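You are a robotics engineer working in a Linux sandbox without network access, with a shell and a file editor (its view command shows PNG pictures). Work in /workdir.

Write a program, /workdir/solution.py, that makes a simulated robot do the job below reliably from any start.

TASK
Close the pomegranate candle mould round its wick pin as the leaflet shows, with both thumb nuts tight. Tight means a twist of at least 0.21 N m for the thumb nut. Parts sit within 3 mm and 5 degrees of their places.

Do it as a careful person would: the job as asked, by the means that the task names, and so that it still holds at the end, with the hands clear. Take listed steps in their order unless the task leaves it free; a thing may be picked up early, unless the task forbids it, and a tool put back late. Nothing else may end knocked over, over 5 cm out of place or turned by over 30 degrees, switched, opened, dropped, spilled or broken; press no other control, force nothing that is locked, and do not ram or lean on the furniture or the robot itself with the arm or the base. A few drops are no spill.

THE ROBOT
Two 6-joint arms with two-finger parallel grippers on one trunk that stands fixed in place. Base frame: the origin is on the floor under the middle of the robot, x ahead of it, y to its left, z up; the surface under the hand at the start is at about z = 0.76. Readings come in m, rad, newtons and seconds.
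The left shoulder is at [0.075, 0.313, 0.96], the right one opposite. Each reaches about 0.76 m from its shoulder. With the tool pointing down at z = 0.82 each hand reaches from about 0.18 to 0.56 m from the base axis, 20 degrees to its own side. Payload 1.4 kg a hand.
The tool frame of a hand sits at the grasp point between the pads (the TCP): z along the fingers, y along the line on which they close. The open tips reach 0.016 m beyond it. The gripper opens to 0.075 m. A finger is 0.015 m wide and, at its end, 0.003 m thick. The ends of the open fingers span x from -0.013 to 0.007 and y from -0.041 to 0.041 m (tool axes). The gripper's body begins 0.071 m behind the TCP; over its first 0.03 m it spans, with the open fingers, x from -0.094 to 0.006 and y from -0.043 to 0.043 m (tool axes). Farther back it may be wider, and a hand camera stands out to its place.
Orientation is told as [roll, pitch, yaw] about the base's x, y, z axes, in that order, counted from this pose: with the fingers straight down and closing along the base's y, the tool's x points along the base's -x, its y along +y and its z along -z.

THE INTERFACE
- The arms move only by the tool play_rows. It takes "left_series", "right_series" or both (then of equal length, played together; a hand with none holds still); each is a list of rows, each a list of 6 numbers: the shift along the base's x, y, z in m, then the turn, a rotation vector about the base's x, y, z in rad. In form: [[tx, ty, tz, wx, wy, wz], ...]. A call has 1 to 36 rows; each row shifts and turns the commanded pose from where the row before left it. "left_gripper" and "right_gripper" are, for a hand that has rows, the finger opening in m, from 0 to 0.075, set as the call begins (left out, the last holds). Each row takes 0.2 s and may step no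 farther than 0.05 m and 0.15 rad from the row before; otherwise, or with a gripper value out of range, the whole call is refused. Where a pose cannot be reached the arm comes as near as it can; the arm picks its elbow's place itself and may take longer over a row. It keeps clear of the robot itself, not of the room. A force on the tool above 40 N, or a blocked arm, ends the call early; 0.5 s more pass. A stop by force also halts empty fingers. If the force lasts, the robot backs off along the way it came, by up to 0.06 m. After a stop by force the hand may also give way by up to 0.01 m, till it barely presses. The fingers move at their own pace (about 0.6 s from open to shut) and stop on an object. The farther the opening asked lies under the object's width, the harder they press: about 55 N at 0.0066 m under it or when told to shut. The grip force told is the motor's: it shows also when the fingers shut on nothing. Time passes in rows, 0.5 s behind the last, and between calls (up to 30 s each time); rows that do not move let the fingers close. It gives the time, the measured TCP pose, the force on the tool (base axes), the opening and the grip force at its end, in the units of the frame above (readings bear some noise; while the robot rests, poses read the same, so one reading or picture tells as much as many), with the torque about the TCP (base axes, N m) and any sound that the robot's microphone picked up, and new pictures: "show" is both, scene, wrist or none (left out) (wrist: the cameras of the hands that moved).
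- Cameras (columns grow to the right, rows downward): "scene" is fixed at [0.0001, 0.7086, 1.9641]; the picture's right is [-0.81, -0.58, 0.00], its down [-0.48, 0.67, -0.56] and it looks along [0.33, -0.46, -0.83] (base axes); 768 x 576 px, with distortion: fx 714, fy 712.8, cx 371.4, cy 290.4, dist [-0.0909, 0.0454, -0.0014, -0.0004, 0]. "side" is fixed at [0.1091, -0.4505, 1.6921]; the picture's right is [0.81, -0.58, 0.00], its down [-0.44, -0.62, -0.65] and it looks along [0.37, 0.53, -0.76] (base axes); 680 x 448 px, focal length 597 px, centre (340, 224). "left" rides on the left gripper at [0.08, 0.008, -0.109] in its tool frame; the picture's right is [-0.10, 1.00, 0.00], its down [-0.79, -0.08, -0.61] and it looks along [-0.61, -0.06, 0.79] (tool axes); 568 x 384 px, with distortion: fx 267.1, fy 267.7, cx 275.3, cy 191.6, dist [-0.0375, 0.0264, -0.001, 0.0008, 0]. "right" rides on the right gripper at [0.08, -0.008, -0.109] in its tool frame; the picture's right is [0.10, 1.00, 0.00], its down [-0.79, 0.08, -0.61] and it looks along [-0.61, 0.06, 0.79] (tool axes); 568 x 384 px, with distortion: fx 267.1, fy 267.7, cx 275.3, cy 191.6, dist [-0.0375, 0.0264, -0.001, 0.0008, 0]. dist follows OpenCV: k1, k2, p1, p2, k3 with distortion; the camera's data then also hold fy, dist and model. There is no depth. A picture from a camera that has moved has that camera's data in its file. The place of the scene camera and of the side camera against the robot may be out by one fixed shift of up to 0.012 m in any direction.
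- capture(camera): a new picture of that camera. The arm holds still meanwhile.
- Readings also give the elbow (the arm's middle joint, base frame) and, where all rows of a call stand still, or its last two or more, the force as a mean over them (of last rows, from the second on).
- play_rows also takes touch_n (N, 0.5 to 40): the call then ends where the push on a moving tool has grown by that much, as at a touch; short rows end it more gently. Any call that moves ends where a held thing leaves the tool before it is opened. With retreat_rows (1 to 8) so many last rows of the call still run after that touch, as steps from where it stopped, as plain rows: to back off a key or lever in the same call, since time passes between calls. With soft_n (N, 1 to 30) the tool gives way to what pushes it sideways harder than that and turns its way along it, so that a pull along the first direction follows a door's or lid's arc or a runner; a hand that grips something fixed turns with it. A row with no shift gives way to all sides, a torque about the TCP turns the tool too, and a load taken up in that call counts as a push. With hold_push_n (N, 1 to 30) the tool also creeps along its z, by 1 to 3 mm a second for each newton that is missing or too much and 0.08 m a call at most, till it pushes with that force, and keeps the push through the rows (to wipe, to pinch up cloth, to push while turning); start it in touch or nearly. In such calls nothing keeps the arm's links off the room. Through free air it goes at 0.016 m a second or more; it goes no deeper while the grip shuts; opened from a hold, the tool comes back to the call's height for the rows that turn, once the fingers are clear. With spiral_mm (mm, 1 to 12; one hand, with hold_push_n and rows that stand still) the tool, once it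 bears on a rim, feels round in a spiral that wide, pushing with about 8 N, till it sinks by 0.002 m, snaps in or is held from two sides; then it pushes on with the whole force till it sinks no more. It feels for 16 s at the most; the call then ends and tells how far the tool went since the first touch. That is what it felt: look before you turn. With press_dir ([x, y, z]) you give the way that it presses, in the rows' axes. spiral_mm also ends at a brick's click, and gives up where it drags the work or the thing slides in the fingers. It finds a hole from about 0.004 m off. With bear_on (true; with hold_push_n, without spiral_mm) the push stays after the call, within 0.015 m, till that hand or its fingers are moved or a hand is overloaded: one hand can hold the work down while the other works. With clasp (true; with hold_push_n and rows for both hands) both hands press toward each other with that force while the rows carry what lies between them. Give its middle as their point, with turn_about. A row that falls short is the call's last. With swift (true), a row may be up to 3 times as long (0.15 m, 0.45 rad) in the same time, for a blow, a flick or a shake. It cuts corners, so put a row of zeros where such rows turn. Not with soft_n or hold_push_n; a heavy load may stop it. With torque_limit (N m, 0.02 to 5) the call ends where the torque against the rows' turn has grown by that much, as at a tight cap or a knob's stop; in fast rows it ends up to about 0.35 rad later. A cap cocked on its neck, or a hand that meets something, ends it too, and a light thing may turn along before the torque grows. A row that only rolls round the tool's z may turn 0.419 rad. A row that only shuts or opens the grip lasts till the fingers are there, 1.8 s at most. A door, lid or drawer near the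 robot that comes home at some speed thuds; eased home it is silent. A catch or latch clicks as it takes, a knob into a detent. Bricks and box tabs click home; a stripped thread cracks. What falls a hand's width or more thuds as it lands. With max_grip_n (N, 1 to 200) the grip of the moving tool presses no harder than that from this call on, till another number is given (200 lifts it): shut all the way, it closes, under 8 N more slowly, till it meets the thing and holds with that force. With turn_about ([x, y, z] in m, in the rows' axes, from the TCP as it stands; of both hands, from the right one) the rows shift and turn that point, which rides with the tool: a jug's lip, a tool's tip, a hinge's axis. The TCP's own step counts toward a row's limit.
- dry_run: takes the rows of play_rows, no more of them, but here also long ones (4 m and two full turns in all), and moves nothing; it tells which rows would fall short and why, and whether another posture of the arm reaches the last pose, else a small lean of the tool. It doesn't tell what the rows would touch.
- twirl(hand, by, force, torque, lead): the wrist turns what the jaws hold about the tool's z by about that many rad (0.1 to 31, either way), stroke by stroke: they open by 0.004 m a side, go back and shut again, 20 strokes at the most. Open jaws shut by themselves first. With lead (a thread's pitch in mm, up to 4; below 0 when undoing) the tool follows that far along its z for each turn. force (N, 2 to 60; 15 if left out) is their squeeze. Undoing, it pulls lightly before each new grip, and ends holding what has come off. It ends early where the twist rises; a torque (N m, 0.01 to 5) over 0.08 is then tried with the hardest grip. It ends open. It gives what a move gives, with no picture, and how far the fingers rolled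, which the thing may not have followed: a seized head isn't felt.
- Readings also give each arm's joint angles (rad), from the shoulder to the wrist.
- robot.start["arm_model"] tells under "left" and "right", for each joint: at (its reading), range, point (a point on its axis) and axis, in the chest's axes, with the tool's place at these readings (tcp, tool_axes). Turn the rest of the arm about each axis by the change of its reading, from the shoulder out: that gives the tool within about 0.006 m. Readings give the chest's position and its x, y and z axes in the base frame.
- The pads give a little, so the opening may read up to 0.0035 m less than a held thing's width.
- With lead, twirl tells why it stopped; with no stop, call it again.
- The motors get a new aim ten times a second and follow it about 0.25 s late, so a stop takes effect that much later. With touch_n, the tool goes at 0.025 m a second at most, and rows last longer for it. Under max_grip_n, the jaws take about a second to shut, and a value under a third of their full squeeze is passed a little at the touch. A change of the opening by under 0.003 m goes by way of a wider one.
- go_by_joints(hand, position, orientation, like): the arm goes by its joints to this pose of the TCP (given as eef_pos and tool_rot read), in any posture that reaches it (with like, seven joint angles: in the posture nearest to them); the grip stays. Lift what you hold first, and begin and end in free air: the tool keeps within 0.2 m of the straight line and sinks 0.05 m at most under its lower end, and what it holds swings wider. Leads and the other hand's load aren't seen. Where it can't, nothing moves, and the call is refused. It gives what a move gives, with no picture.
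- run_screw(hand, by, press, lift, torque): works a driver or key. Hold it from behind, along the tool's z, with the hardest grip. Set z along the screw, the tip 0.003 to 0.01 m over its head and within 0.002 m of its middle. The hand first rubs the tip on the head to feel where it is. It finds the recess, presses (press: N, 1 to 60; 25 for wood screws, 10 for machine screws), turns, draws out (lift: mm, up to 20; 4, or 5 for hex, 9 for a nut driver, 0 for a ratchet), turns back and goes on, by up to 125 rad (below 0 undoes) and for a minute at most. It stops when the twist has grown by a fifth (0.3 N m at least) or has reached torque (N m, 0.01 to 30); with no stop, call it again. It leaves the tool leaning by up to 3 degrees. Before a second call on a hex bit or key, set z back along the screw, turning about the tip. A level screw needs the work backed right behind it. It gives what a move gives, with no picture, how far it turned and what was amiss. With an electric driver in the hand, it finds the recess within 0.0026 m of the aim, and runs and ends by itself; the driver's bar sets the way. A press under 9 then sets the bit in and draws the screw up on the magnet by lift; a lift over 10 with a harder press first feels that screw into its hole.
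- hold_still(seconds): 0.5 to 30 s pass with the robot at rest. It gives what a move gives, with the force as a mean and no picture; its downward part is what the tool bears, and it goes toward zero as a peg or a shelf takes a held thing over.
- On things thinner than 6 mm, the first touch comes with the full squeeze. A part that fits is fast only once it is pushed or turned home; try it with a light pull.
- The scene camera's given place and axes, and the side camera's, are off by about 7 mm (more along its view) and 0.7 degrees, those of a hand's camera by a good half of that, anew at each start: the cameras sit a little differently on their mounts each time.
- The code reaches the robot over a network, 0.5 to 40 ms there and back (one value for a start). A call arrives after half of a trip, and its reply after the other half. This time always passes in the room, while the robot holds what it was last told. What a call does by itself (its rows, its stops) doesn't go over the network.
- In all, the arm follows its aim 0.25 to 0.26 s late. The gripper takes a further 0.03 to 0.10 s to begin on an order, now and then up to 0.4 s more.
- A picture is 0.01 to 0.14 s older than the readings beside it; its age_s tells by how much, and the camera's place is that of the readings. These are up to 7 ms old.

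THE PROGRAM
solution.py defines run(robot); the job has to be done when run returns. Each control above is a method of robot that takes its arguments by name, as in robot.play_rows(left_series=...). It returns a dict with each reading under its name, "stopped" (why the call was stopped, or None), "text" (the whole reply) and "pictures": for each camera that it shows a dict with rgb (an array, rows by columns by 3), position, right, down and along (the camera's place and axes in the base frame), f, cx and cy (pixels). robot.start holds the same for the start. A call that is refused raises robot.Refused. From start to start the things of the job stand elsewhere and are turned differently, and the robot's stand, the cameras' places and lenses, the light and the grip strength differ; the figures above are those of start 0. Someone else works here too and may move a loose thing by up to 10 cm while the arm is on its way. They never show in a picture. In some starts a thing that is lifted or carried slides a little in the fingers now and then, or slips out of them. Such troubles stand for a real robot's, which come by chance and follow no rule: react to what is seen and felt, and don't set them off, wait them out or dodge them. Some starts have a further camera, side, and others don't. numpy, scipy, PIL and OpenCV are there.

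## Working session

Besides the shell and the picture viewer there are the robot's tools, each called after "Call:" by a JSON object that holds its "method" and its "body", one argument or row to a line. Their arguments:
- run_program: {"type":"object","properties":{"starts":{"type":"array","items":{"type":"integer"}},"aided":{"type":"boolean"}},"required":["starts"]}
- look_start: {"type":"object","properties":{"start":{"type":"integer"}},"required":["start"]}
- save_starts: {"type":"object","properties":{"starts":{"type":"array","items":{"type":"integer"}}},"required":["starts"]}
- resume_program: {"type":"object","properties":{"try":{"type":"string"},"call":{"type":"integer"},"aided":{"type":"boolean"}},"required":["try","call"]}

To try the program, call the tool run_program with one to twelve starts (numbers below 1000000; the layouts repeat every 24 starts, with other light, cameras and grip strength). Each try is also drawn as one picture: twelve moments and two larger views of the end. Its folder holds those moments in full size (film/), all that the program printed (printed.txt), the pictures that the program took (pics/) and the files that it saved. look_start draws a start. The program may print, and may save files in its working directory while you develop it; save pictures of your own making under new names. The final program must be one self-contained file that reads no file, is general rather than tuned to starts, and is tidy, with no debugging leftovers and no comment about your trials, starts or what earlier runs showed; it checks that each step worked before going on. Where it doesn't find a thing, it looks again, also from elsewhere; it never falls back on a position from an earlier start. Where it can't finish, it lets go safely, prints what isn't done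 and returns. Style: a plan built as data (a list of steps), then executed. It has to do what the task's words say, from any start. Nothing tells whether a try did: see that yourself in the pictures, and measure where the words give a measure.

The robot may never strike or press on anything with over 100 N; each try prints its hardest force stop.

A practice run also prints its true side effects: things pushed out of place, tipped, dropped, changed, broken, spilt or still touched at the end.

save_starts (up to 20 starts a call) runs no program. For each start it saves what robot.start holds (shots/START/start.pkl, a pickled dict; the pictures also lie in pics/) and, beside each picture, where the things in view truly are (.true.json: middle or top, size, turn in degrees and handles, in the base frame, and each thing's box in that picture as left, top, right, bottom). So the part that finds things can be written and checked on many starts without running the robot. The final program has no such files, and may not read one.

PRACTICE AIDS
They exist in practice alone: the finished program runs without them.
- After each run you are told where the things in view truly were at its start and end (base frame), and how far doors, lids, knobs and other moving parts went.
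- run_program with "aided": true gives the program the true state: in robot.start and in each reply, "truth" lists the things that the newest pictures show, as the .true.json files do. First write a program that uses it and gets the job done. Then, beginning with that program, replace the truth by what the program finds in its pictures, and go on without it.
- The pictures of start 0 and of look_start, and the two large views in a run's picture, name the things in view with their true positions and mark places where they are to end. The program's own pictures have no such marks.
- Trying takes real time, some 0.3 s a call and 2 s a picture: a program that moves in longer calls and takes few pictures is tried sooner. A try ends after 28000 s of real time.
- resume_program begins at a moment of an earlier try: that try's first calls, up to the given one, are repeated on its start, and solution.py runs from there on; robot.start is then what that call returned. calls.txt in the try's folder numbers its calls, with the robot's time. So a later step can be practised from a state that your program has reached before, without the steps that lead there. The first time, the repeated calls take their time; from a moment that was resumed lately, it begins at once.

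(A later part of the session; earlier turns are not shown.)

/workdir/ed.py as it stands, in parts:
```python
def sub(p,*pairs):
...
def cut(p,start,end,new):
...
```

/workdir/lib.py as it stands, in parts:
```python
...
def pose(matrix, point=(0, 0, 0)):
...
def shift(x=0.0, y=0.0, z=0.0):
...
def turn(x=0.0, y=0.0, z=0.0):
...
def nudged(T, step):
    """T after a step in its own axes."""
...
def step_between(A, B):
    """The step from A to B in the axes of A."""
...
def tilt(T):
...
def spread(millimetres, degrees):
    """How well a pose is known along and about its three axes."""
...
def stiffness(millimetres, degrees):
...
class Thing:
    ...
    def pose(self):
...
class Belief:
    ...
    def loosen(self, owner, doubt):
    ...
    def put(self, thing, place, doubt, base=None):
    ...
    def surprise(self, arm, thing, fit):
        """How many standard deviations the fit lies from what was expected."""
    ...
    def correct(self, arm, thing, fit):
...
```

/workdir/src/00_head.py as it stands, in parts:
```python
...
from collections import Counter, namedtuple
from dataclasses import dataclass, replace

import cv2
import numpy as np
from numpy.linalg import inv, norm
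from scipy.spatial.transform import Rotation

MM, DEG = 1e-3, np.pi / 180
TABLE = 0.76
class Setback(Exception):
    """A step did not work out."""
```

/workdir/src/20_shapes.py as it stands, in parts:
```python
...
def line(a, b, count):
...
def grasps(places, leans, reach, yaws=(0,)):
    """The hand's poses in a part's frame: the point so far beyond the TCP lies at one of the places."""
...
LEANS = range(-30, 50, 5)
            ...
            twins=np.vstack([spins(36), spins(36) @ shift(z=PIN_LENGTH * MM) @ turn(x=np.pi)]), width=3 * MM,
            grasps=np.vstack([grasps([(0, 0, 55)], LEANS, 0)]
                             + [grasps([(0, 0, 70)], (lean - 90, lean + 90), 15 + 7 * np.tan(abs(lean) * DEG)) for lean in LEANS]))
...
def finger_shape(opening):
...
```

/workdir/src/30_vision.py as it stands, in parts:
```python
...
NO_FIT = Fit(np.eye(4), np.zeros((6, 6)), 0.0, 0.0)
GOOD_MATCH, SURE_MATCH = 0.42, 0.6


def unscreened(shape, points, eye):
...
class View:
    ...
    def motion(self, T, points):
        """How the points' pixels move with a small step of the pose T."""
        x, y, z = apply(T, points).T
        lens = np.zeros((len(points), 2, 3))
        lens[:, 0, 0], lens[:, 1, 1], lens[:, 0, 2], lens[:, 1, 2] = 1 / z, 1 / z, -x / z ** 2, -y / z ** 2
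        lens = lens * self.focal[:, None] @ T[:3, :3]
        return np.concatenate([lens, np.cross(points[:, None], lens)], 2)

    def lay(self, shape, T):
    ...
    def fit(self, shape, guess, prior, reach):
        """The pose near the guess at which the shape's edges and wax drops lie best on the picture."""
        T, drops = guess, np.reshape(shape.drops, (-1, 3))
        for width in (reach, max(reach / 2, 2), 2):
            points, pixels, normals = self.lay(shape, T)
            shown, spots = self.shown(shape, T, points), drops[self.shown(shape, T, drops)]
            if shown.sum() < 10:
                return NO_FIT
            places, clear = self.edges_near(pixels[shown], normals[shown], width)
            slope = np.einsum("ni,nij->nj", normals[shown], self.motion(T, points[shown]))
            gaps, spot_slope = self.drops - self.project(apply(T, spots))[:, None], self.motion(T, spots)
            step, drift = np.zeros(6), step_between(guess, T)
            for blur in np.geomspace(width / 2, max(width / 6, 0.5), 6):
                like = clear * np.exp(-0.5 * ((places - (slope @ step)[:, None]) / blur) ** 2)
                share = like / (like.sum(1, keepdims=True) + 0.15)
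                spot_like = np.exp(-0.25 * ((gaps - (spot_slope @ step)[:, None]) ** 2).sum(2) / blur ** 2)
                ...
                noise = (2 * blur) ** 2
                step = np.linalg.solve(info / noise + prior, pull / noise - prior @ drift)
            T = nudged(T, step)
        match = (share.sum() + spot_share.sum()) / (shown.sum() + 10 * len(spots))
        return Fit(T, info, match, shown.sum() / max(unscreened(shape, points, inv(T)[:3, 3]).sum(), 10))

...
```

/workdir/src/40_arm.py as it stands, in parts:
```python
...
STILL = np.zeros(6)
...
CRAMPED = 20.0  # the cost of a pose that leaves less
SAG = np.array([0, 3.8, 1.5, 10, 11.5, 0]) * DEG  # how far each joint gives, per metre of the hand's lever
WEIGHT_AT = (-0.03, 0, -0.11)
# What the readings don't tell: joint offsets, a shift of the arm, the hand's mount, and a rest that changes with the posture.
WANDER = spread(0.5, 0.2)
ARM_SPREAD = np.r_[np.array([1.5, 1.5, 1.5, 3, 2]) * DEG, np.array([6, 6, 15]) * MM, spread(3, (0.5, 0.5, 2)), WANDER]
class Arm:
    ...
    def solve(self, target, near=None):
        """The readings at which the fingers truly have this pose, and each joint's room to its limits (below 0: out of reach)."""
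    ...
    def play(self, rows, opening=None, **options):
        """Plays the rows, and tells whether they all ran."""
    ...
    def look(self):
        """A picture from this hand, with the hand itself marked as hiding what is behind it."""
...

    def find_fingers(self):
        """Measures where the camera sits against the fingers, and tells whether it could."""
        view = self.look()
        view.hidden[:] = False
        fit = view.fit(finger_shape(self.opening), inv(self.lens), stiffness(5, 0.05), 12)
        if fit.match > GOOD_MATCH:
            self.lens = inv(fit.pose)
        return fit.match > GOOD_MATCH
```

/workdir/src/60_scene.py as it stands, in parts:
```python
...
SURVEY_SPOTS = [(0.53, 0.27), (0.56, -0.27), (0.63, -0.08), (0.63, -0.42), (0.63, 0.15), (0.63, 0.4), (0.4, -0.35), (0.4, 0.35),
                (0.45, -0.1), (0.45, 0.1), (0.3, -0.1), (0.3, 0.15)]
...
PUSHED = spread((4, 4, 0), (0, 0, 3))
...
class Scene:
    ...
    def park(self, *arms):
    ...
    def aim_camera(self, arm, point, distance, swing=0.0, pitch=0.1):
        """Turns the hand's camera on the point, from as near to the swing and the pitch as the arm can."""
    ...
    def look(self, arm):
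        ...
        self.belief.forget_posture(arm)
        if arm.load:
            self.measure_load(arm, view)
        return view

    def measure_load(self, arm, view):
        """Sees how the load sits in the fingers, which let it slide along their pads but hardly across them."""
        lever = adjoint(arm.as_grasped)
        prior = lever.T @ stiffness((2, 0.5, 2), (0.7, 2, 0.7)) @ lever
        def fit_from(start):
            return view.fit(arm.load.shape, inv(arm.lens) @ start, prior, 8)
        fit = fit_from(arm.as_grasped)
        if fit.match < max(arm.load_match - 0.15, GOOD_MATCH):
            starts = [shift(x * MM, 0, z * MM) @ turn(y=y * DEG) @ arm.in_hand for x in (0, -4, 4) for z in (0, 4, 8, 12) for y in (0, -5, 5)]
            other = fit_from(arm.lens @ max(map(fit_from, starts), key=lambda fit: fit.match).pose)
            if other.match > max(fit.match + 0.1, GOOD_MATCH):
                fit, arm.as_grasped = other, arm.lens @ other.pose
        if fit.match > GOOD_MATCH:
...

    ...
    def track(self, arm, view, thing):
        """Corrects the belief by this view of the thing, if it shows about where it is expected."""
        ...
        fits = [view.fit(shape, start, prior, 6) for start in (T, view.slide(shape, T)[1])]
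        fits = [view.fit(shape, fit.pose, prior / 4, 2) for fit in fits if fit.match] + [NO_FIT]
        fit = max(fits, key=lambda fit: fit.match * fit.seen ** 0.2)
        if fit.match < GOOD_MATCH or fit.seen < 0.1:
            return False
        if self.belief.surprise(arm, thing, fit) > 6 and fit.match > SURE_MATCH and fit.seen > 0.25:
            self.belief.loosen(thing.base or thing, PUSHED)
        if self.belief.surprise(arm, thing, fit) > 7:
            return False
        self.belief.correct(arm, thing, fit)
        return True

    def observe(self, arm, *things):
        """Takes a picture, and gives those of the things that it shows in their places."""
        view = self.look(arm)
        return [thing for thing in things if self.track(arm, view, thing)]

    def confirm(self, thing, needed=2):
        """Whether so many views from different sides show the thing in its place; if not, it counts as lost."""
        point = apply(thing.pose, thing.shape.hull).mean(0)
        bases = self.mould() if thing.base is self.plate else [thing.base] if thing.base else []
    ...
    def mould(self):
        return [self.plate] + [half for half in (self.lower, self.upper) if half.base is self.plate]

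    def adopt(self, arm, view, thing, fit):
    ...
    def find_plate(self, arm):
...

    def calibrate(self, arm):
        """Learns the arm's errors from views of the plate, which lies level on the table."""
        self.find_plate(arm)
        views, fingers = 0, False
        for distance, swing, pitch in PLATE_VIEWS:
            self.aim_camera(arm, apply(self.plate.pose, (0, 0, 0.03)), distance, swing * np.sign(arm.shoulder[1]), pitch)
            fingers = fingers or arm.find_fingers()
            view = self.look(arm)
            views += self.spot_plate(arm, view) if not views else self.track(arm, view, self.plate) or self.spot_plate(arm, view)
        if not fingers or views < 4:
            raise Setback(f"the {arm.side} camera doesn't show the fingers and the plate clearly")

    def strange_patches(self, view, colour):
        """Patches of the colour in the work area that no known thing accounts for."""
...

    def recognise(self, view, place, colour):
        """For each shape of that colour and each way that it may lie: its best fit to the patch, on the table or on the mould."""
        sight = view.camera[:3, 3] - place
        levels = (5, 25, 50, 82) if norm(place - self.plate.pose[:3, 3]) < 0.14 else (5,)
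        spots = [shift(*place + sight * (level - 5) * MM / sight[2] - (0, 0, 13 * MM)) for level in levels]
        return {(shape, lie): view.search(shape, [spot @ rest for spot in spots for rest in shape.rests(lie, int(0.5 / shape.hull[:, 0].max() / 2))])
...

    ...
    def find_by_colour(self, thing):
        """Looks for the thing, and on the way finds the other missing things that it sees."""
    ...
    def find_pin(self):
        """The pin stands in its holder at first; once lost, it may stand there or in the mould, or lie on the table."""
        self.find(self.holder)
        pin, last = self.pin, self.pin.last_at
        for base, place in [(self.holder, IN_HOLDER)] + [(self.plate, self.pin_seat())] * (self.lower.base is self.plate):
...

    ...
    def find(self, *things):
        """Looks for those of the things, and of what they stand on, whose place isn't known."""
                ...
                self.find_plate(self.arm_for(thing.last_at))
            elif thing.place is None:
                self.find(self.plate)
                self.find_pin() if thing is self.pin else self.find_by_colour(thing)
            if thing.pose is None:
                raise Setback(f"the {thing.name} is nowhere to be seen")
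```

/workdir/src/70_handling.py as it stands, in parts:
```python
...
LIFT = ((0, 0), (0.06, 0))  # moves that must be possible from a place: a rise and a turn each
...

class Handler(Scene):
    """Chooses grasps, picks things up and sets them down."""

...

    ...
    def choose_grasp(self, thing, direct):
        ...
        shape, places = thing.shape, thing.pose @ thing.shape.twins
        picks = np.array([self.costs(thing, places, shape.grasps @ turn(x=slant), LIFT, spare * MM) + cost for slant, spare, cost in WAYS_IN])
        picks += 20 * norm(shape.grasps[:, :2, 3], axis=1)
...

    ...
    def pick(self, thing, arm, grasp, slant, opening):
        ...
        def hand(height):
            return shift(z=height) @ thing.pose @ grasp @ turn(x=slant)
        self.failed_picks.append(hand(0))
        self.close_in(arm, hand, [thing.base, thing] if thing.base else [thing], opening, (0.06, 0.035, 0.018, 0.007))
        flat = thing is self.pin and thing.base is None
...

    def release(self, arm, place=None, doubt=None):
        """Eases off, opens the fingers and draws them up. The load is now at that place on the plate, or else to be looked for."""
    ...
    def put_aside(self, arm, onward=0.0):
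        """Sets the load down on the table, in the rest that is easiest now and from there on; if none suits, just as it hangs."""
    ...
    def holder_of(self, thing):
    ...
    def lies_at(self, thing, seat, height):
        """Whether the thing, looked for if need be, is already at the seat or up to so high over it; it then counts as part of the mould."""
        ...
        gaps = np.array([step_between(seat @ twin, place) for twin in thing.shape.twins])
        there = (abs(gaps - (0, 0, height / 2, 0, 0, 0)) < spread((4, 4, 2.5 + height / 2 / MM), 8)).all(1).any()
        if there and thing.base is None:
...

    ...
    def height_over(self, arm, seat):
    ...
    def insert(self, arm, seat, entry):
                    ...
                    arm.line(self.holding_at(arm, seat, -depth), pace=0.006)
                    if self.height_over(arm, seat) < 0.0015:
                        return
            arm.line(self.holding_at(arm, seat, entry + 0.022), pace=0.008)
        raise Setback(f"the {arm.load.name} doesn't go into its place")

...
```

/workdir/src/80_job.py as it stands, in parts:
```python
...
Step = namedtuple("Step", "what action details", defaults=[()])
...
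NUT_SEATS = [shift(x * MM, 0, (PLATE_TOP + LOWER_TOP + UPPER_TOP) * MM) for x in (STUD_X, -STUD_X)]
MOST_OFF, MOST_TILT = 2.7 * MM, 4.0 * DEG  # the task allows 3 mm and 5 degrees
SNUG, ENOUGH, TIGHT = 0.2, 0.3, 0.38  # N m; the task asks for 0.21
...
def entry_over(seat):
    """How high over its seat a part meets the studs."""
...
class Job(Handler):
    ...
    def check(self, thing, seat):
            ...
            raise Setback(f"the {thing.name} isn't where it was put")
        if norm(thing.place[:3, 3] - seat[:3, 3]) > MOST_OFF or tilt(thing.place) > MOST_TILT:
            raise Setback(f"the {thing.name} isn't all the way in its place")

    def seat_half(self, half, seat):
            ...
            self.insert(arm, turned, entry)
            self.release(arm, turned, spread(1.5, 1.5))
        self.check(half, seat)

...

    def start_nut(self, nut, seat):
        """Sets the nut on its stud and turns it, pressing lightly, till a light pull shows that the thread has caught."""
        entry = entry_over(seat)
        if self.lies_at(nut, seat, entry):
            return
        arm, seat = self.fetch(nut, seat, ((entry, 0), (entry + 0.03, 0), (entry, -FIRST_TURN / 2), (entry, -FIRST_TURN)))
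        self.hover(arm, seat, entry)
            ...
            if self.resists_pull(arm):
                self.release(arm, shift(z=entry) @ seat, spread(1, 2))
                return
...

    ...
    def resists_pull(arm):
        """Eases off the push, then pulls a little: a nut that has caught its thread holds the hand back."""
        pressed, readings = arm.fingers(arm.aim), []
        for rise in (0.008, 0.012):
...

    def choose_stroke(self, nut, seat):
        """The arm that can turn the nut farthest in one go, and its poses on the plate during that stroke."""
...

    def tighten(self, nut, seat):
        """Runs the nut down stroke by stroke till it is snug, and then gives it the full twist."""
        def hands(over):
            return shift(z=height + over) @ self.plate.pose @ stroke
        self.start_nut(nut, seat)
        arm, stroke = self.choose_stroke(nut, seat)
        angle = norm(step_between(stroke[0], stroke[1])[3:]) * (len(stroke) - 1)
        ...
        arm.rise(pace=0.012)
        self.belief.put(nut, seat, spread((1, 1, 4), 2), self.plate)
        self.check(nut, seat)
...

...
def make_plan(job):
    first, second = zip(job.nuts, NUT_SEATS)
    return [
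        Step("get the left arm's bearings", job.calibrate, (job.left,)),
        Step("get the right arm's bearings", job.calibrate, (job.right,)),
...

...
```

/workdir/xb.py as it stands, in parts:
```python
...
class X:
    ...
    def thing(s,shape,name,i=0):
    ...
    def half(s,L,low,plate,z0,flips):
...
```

```bash
cd /workdir; cp -r src src_v2; cat f2.py; ls runs | tail -15; ls runs/022*/ | head -30; grep -h -B3 "resists" runs/022*/log.txt runs/022*/*/log.txt 2>/dev/null | grep -E "felt|resists" | awk '{printf "%s ", $0; if ($2=="resists") print ""}' | sed 's/\[[0-9]*\]//g; s/felt wrist_force//g' | head -70
```

```text
from dev import *
import itertools
out=[]
for n in range(24):
    st=pickle.load(open(f'shots/{n}/start.pkl','rb'))
    class R: start=st
    for side in ('left','right'):
        arm=Arm(R,side); v=View(st['pictures'][side]); sh=finger_shape(arm.opening)
        f0=v.fit(sh,inv(arm.lens),stiffness(5,0.05),12)
        t=time.time()
        fits=[v.fit(sh,inv(arm.lens)@shift(*np.array(o)*MM),stiffness(5,0.05),12) for o in itertools.product((-4,0,4),repeat=3)]
        f=max(fits,key=lambda f:f.match); f=v.fit(sh,f.pose,stiffness(5,0.05),3)
        d=step_between(inv(arm.lens),f.pose)[:3]/MM; out.append(d)
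        print(n,side[0],'%.2f %.2f'%(f0.match,f.match),d,step_between(f0.pose,f.pose)[:3]/MM,sum(norm(step_between(g.pose,f.pose)[:3])<1*MM for g in fits))
print(np.mean(out,0),np.std(out,0),time.time()-t)
019_start4
020_start0
021_start0
022_start1
022_start10
022_start11
022_start13
022_start16
022_start19
022_start2
022_start3
022_start4
022_start5
022_start6
022_start7
runs/022_start1/:
calls.txt
film
film.png
log.txt
o003.jpg
o006.jpg
o007.jpg
o010.jpg
o013.jpg
o016.jpg
o019.jpg
o023.jpg
o026.jpg
o029.jpg
o030.jpg
o033.jpg
o036.jpg
o039.jpg
o042.jpg
o045.jpg
o048.jpg
o051.jpg
o052.jpg
o055.jpg
o058.jpg
o061.jpg
o064.jpg
o068.jpg
o071.jpg
    -9.600 z872.1   resists True 
    -5.300 z867.7   resists False 
    0.000 z873.5   resists False 
    -9.700 z868.6   resists True 
    -10.900 z868.9   resists True 
    -2.200 z873.5   resists False 
    -0.700 z872.1   resists False 
    -0.800 z873.9   resists False 
    -0.600 z873.5   resists False 
    -1.300 z872.3   resists False 
    -1.500 z872.4   resists False 
    -1.700 z873.0   resists False 
    -0.600 z872.8   resists False 
    -1.400 z874.4   resists False 
    -1.100 z871.8   resists False 
    -1.500 z875.0   resists False 
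    -1.900 z870.7   resists False 
    -1.700 z871.5   resists False 
    -0.800 z874.4   resists False 
    -0.600 z872.2   resists False 
    -2.100 z872.8   resists False 
    -1.400 z873.3   resists False 
    -1.200 z874.3   resists False 
    -2.000 z871.4   resists False 
    -0.600 z874.8   resists False 
    -0.500 z872.0   resists False 
    -1.700 z874.4   resists False 
    -1.200 z873.0   resists False 
    -2.100 z871.8   resists False 
    -0.800 z873.9   resists False 
    -1.100 z874.0   resists False 
    -0.900 z873.4   resists False 
    -1.600 z872.1   resists False 
    -0.700 z873.8   resists False 
    -1.400 z873.8   resists False 
    -1.000 z874.2   resists False 
    -1.900 z871.8   resists False 
    -1.700 z875.3   resists False 
    -2.300 z871.9   resists False 
    -1.700 z872.3   resists False 
    -1.300 z874.3   resists False 
    -2.400 z873.3   resists False 
    -1.500 z871.8   resists False 
    -0.500 z874.4   resists False 
    -1.400 z874.0   resists False 
    -1.300 z872.0   resists False 
    -2.400 z873.6   resists False 
    -1.000 z872.5   resists False 
    -1.000 z874.7   resists False 
    -1.000 z872.0   resists False 
    -0.300 z871.3   resists False 
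    -1.600 z873.5   resists False 
    -2.600 z871.3   resists False 
    -2.600 z873.1   resists False 
    -0.600 z872.4   resists False 
    0.400 z874.4   resists False 
    -1.800 z871.2   resists False 
    -0.900 z874.4   resists False 
    -0.900 z871.9   resists False 
    -1.900 z873.4   resists False 
    -1.400 z871.2   resists False 
    -1.300 z872.0   resists False 
    -1.800 z872.9   resists False 
    -2.000 z871.1   resists False 
    -1.200 z872.9   resists False 
    -1.600 z872.2   resists False 
    -1.400 z874.0   resists False 
    -1.300 z872.1   resists False 
    -1.300 z873.6   resists False 
    -2.100 z871.2   resists False 
```

```bash
cd /workdir; cat > e1.py <<'EOF'
from ed import *
# --- shapes
sub('src/20_shapes.py',
"grasps([(0, 0, 55)], LEANS, 0)]", "grasps([(0, 0, 55)], range(5, 50, 5), 0)]")
# --- vision: width nuisance
sub('src/30_vision.py',
'''GOOD_MATCH, SURE_MATCH = 0.42, 0.6
''','''GOOD_MATCH, SURE_MATCH = 0.42, 0.6
SWELL = 0.15 * MM  # how much wider or narrower than its shape a part may look
''',
'''        """How the points' pixels move with a small step of the pose T."""
''','''        """How the points' pixels move with a small step of the pose T, and as the shape swells round its z."""
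''',
'''        return np.concatenate([lens, np.cross(points[:, None], lens)], 2)
''','''        return np.concatenate([lens, np.cross(points[:, None], lens), lens[..., :2] @ points[:, :2, None]], 2)
''',
'''            step, drift = np.zeros(6), step_between(guess, T)
''','''            step, drift = np.zeros(7), np.r_[step_between(guess, T), 0]
            held = block_diag(prior, (norm(points[:, :2], axis=1).max() / SWELL) ** 2)
''',
'''                step = np.linalg.solve(info / noise + prior, pull / noise - prior @ drift)
            T = nudged(T, step)
''','''                step = np.linalg.solve(info / noise + held, pull / noise - held @ drift)
            T = nudged(T, step[:6])
        info = info[:6, :6] - np.outer(info[6, :6], info[6, :6]) / (info[6, 6] + held[6, 6])
''')
sub('src/00_head.py', "from scipy.spatial", "from scipy.linalg import block_diag\nfrom scipy.spatial",
"from dataclasses import dataclass, replace\n", "from dataclasses import dataclass, replace\nfrom itertools import product\n")
# --- arm
sub('src/40_arm.py',
"np.array([0, 3.8, 1.5, 10, 11.5, 0])", "np.array([0, 2, 0.5, 7.5, 4, 0])",
"WANDER = spread(0.5, 0.2)", "WANDER = spread(0.7, 0.25)")
cut('src/40_arm.py', "    def find_fingers(self):", None, '''    def find_fingers(self):
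        """Measures where the camera sits against the fingers, and tells whether it could."""
        view, shape, prior = self.look(), finger_shape(self.opening), stiffness(5, 0.05)
        view.hidden[:] = False
        fits = [view.fit(shape, inv(self.lens) @ shift(*offset), prior, 12) for offset in product((-4 * MM, 0, 4 * MM), repeat=3)]
        fit = view.fit(shape, max(fits, key=lambda fit: fit.match).pose, prior, 3)
        if fit.match > SURE_MATCH:
            self.lens = inv(fit.pose)
        return fit.match > SURE_MATCH
''')
# --- scene
sub('src/60_scene.py',
'''        fit = fit_from(arm.as_grasped)
''','''        def merit(fit):
            return (fit.match - 0.35) * fit.seen
        fit = fit_from(arm.as_grasped)
''',
'''            other = fit_from(arm.lens @ max(map(fit_from, starts), key=lambda fit: fit.match).pose)
            if other.match > max(fit.match + 0.1, GOOD_MATCH):
''','''            other = fit_from(arm.lens @ max(map(fit_from, starts), key=merit).pose)
            if other.match > max(fit.match + 0.1, GOOD_MATCH) and merit(other) > merit(fit):
''')
cut('src/60_scene.py', "        fits = [view.fit(shape, fit.pose, prior / 4, 2) for fit in fits if fit.match] + [NO_FIT]", "    def observe(", '''        fits = [view.fit(shape, fit.pose, prior / 4, 2) for fit in fits if fit.match]
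        for fit in sorted(fits, key=lambda fit: -fit.match * fit.seen ** 0.2):
            if thing.base is None and fit.match > SURE_MATCH and fit.seen > 0.25 and self.belief.surprise(arm, thing, fit) > 6:
                self.belief.loosen(thing, PUSHED)
            if fit.match > GOOD_MATCH and fit.seen > 0.1 and self.belief.surprise(arm, thing, fit) < 7:
                self.belief.correct(arm, thing, fit)
                return True
        return False

''')
sub('src/60_scene.py',
'''        return [self.plate] + [half for half in (self.lower, self.upper) if half.base is self.plate]
''','''        """What shows of the mould: the plate, and the topmost half on it."""
        return [self.plate] + [half for half in (self.lower, self.upper) if half.base is self.plate][-1:]
''',
'''        self.find_plate(arm)
        views, fingers = 0, False
''','''        self.find_plate(arm)
        views = 0
''',
'''            fingers = fingers or arm.find_fingers()
''','',
'''        if not fingers or views < 4:
            raise Setback(f"the {arm.side} camera doesn't show the fingers and the plate clearly")
''','''        if views < 4:
            raise Setback(f"the {arm.side} camera doesn't show the plate clearly")
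''',
'''    def calibrate(self, arm):
''','''    def measure_hand(self, arm):
        """Finds the fingers in the hand's camera, if need be before another background."""
        for spot in SURVEY_SPOTS:
            if arm.find_fingers():
                return
            self.aim_camera(arm, np.r_[spot[0] - 0.1, abs(spot[1]) * np.sign(arm.shoulder[1]), TABLE], 0.3)
        raise Setback(f"the {arm.side} camera doesn't show the fingers clearly")

    def calibrate(self, arm):
''',
'''            view = self.look(arm)
            near = [other for other in self.strange_patches(view, colour) if norm(other - place) < 0.07]
''','''            view = self.look(arm)
            if self.beside_plate(place):
                for part in self.mould():
                    self.track(arm, view, part)
            near = [other for other in self.strange_patches(view, colour) if norm(other - place) < 0.07]
''',
'''        levels = (5, 25, 50, 82) if norm(place - self.plate.pose[:3, 3]) < 0.14 else (5,)
''','''        levels = (5, 25, 50, 82) if self.beside_plate(place) else (5,)
''',
'''    def recognise(self, view, place, colour):
''','''    def beside_plate(self, place):
        return norm(place - self.plate.pose[:3, 3]) < 0.14

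    def recognise(self, view, place, colour):
''',
'''            elif thing.place is None:
                self.find(self.plate)
                self.find_pin() if thing is self.pin else self.find_by_colour(thing)
''','''            elif thing.place is None and thing is self.pin:
                self.find(self.plate, self.holder)
                self.find_pin()
            elif thing.place is None:
                self.find(self.plate)
                self.find_by_colour(thing)
''',
'''        self.find(self.holder)
        pin, last''','''        pin, last''')
# --- handling
sub('src/70_handling.py',
'''class Handler(Scene):
''','''def slanted(grasp, slant):
    """The grasp with one finger ahead of the other, its tips still to both sides of the thing."""
    return grasp @ shift(z=12 * MM) @ turn(x=slant) @ shift(z=-12 * MM)


class Handler(Scene):
''',
"shape.grasps @ turn(x=slant), LIFT", "slanted(shape.grasps, slant), LIFT",
"thing.pose @ grasp @ turn(x=slant)", "thing.pose @ slanted(grasp, slant)",
"(0.06, 0.035, 0.018, 0.007))", "(0.065, 0.04, 0.02, 0.007))",
"spread((4, 4, 2.5 + height / 2 / MM), 8)", "spread((8, 8, 4 + height / 2 / MM), 8)",
'''                    if self.height_over(arm, seat) < 0.0015:
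                        return
''','''                    if self.height_over(arm, seat) < max(depth / 2, 0.0015):
                        return
''',
'''            if arm.load:
                self.put_aside(arm)
        self.park()
''','''            try:
                if arm.load:
                    self.put_aside(arm)
            finally:
                if arm.load:
                    self.release(arm)
        self.park()
''')
# --- job
sub('src/80_job.py',
"MOST_OFF, MOST_TILT = 2.7 * MM, 4.0 * DEG  # the task allows 3 mm and 5 degrees",
"MOST_OFF, MOST_TILT = np.array([5, 5, 3.5]) * MM, 4.0 * DEG  # as the cameras tell them; a part that is on its studs has no such play\nON_STUDS, LET_GO = spread(0.5, (0.3, 0.3, 0.7)), spread((0.5, 0.5, 2.5), 1.5)",
'''        if norm(thing.place[:3, 3] - seat[:3, 3]) > MOST_OFF or tilt(thing.place) > MOST_TILT:
            raise Setback(f"the {thing.name} isn't all the way in its place")
''','''        if (abs(thing.place[:3, 3] - seat[:3, 3]) > MOST_OFF).any() or tilt(thing.place) > MOST_TILT:
            raise Setback(f"the {thing.name} isn't all the way in its place")
        self.belief.put(thing, seat, ON_STUDS, self.plate)
''',
"self.release(arm, turned, spread(1.5, 1.5))", "self.release(arm, turned, LET_GO)",
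'''    def start_nut(self, nut, seat):
        """Sets the nut on its stud and turns it, pressing lightly, till a light pull shows that the thread has caught."""
        entry = entry_over(seat)
        if self.lies_at(nut, seat, entry):
            return
''','''    def nut_for(self, seat):
        """The nut that is on this stud, or else a loose one, the one in hand first."""
        def rank(nut):
            studs = [stud for stud in NUT_SEATS if self.lies_at(nut, stud, entry_over(stud))]
            return (0 if studs[0] is seat else 3) if studs else 1 if self.holder_of(nut) else 2
        return min(self.nuts, key=rank)

    def start_nut(self, seat):
        """Sets a nut on the stud and turns it, pressing lightly, till a light pull shows that the thread has caught."""
        nut, entry = self.nut_for(seat), entry_over(seat)
        if self.lies_at(nut, seat, entry):
            return
''',
"self.release(arm, shift(z=entry) @ seat, spread(1, 2))", "self.release(arm, shift(z=entry) @ seat, LET_GO)",
'''    def tighten(self, nut, seat):
''','''    def tighten(self, seat):
''',
'''        self.start_nut(nut, seat)
''','''        self.start_nut(seat)
        nut = self.nut_for(seat)
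''',
"self.belief.put(nut, seat, spread((1, 1, 4), 2), self.plate)", "self.belief.put(nut, seat, spread((0.5, 0.5, 4), 1.5), self.plate)",
'''    first, second = zip(job.nuts, NUT_SEATS)
    return [
''','''    first, second = zip(NUT_SEATS)
    return [
        Step("measure the left hand", job.measure_hand, (job.left,)),
        Step("measure the right hand", job.measure_hand, (job.right,)),
''')
cut('src/80_job.py', "        pressed, readings = arm.fingers(arm.aim), []", "    def choose_stroke", '''        pressed, heights, held = arm.fingers(arm.aim), [], False
        for rise in (0.008, 0.012, 0.016):
            arm.line(shift(z=rise) @ pressed, pace=0.002)
            arm.play([STILL] * 3)
            heights.append(arm.fingers()[2, 3])
            held = heights[-1] - heights[0] < 0.6 * (rise - 0.008)
            if held:
                break
        arm.line(shift(z=0.005) @ pressed, pace=0.003)
        return held

''')
EOF
PYTHONPATH=. python3 e1.py && sh mk.sh && echo ok
(python3 off.py 0 1 2 3 4 5 6 7 8 9 10 11 > v/off1.txt 2>&1 &  python3 off.py 12 13 14 15 16 17 18 19 20 21 22 23 > v/off2.txt 2>&1; wait); cat v/off1.txt v/off2.txt
```

```text
ok
0 low l15 s0 c0.1 t1 | wic l15 s0 c0.5 t1 | upp r40 s0 c0.6 t1 | thu r20 s0 c0.8 t2 | thu r30 s0 c1.1 t2 | l15/15 | l15/0 pin0.5
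1 low l10 s0 c0.1 t1 | wic l10 s0 c0.5 t2 | upp l45 s-6 c0.6 t1 | thu r30 s0 c1.1 t2 | thu r30 s0 c1.1 t2 | l15/0 | l15/15 pin0.4
2 low l15 s0 c0.2 t1 | wic l10 s0 c0.5 t2 | upp r30 s0 c0.4 t1 | thu r30 s0 c1.1 t2 | thu r30 s0 c1.1 t2 | r15/25 | l15/10 pin0.6
3 low l10 s0 c0.1 t1 | wic l15 s0 c0.5 t1 | upp r25 s0 c0.3 t0 | thu r15 s0 c0.7 t2 | thu r30 s0 c1.1 t2 | l15/10 | l15/5 pin0.5
4 low l30 s-11 c0.3 t1 | wic l15 s0 c0.5 t1 | upp r30 s0 cinf t1 | thu r10 s0 c0.6 t2 | thu r30 s0 c1.1 t2 | l15/10 | l15/5 pin0.5
5 low l10 s0 c0.1 t1 | wic l15 s0 c0.5 t2 | upp r35 s0 c0.4 t1 | thu r10 s0 c0.6 t2 | thu r30 s0 c1.1 t2 | l15/0 | l15/10 pin0.4
6 low l10 s0 c0.2 t1 | wic l10 s0 c0.5 t1 | upp r5 s0 cinf t1 | thu r30 s0 c1.1 t2 | thu r40 s0 c1.4 t2 | r15/10 | l15/5 pin0.5
7 low l25 s0 c0.3 t1 | wic l15 s0 c0.5 t2 | upp r10 s0 c0.2 t1 | thu r0 s0 c0.5 t2 | thu r25 s0 c0.9 t2 | r15/5 | l15/10 pin0.5
8 low l25 s0 c0.3 t1 | wic l20 s0 c0.6 t2 | upp r5 s0 c0.2 t0 | thu r15 s0 c0.7 t2 | thu r10 s0 c0.6 t2 | r15/10 | r15/10 pin0.5
9 low l10 s0 c0.2 t1 | wic l10 s0 c0.5 t1 | upp l30 s0 c0.3 t1 | thu r15 s0 c0.7 t2 | thu r25 s0 c1.0 t2 | r15/15 | l15/5 pin0.5
10 low l20 s0 c0.2 t1 | wic l15 s0 c0.5 t2 | upp r15 s0 c0.2 t1 | thu r10 s0 c0.6 t2 | thu r20 s0 c0.8 t2 | r15/5 | l15/10 pin0.5
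11 low l25 s0 c0.3 t1 | wic l25 s0 c0.7 t2 | upp r0 s0 c0.1 t1 | thu r0 s0 c0.4 t2 | thu r0 s0 c0.5 t2 | r15/5 | r15/5 pin0.4
12 low l20 s0 c0.2 t1 | wic l15 s0 c0.5 t1 | upp r15 s0 cinf t1 | thu r0 s0 c0.4 t2 | thu r15 s0 c0.7 t2 | r15/5 | l15/10 pin0.5
13 low l5 s0 c0.1 t1 | wic l15 s0 c0.5 t1 | upp r0 s0 cinf t1 | thu r20 s0 c0.8 t2 | thu r35 s0 c1.3 t2 | l15/5 | l15/0 pin0.4
14 low r15 s0 c0.2 t1 | wic l25 s0 c0.7 t2 | upp r5 s0 c0.2 t1 | thu r15 s0 c0.7 t2 | thu r30 s0 c1.1 t2 | r15/5 | r15/10 pin0.4
15 low l15 s0 c0.2 t1 | wic l20 s0 c0.6 t2 | upp r10 s0 c0.2 t1 | thu r0 s0 c0.5 t2 | thu r40 s0 c1.4 t2 | r15/5 | l15/10 pin0.5
16 low l10 s0 c0.2 t1 | wic l15 s0 c0.5 t2 | upp r15 s0 c0.2 t0 | thu r30 s0 c1.1 t2 | thu r25 s0 c1.0 t2 | r15/10 | l15/10 pin0.5
17 low l15 s0 c0.3 t1 | wic l10 s0 c0.5 t1 | upp r20 s0 c0.2 t0 | thu r15 s0 c0.7 t2 | thu r30 s0 c1.1 t2 | r15/10 | l15/10 pin0.5
18 low l5 s0 c0.1 t1 | wic l10 s0 c0.4 t2 | upp l15 s0 c0.1 t1 | thu r25 s0 c1.0 t2 | thu r35 s0 c1.3 t2 | l15/10 | l15/0 pin0.4
19 low l15 s0 c0.2 t1 | wic l20 s0 c0.6 t1 | upp r20 s0 c0.3 t1 | thu r10 s0 c0.6 t2 | thu r20 s0 c0.9 t2 | r15/10 | l15/5 pin0.5
20 low l25 s0 c0.4 t1 | wic l20 s0 c0.6 t1 | upp r5 s0 c0.1 t0 | thu r25 s0 c0.9 t2 | thu r20 s0 c0.8 t2 | r15/0 | r15/10 pin0.4
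21 low l5 s0 c0.1 t1 | wic l20 s0 c0.6 t1 | upp r35 s0 c0.4 t0 | thu r20 s0 c0.8 t2 | thu l40 s0 c1.4 t2 | l15/10 | l15/0 pin0.4
22 low l30 s0 c0.6 t1 | wic l30 s0 c0.7 t2 | upp r0 s0 c0.1 t0 | thu r35 s0 c1.2 t2 | thu r20 s0 c0.8 t2 | r15/5 | r15/5 pin0.4
23 low l0 s0 c0.1 t1 | wic l15 s0 c0.5 t1 | upp r5 s0 cinf t1 | thu l30 s0 c1.1 t2 | thu r40 s0 c1.4 t2 | l15/0 | l15/0 pin0.3
```

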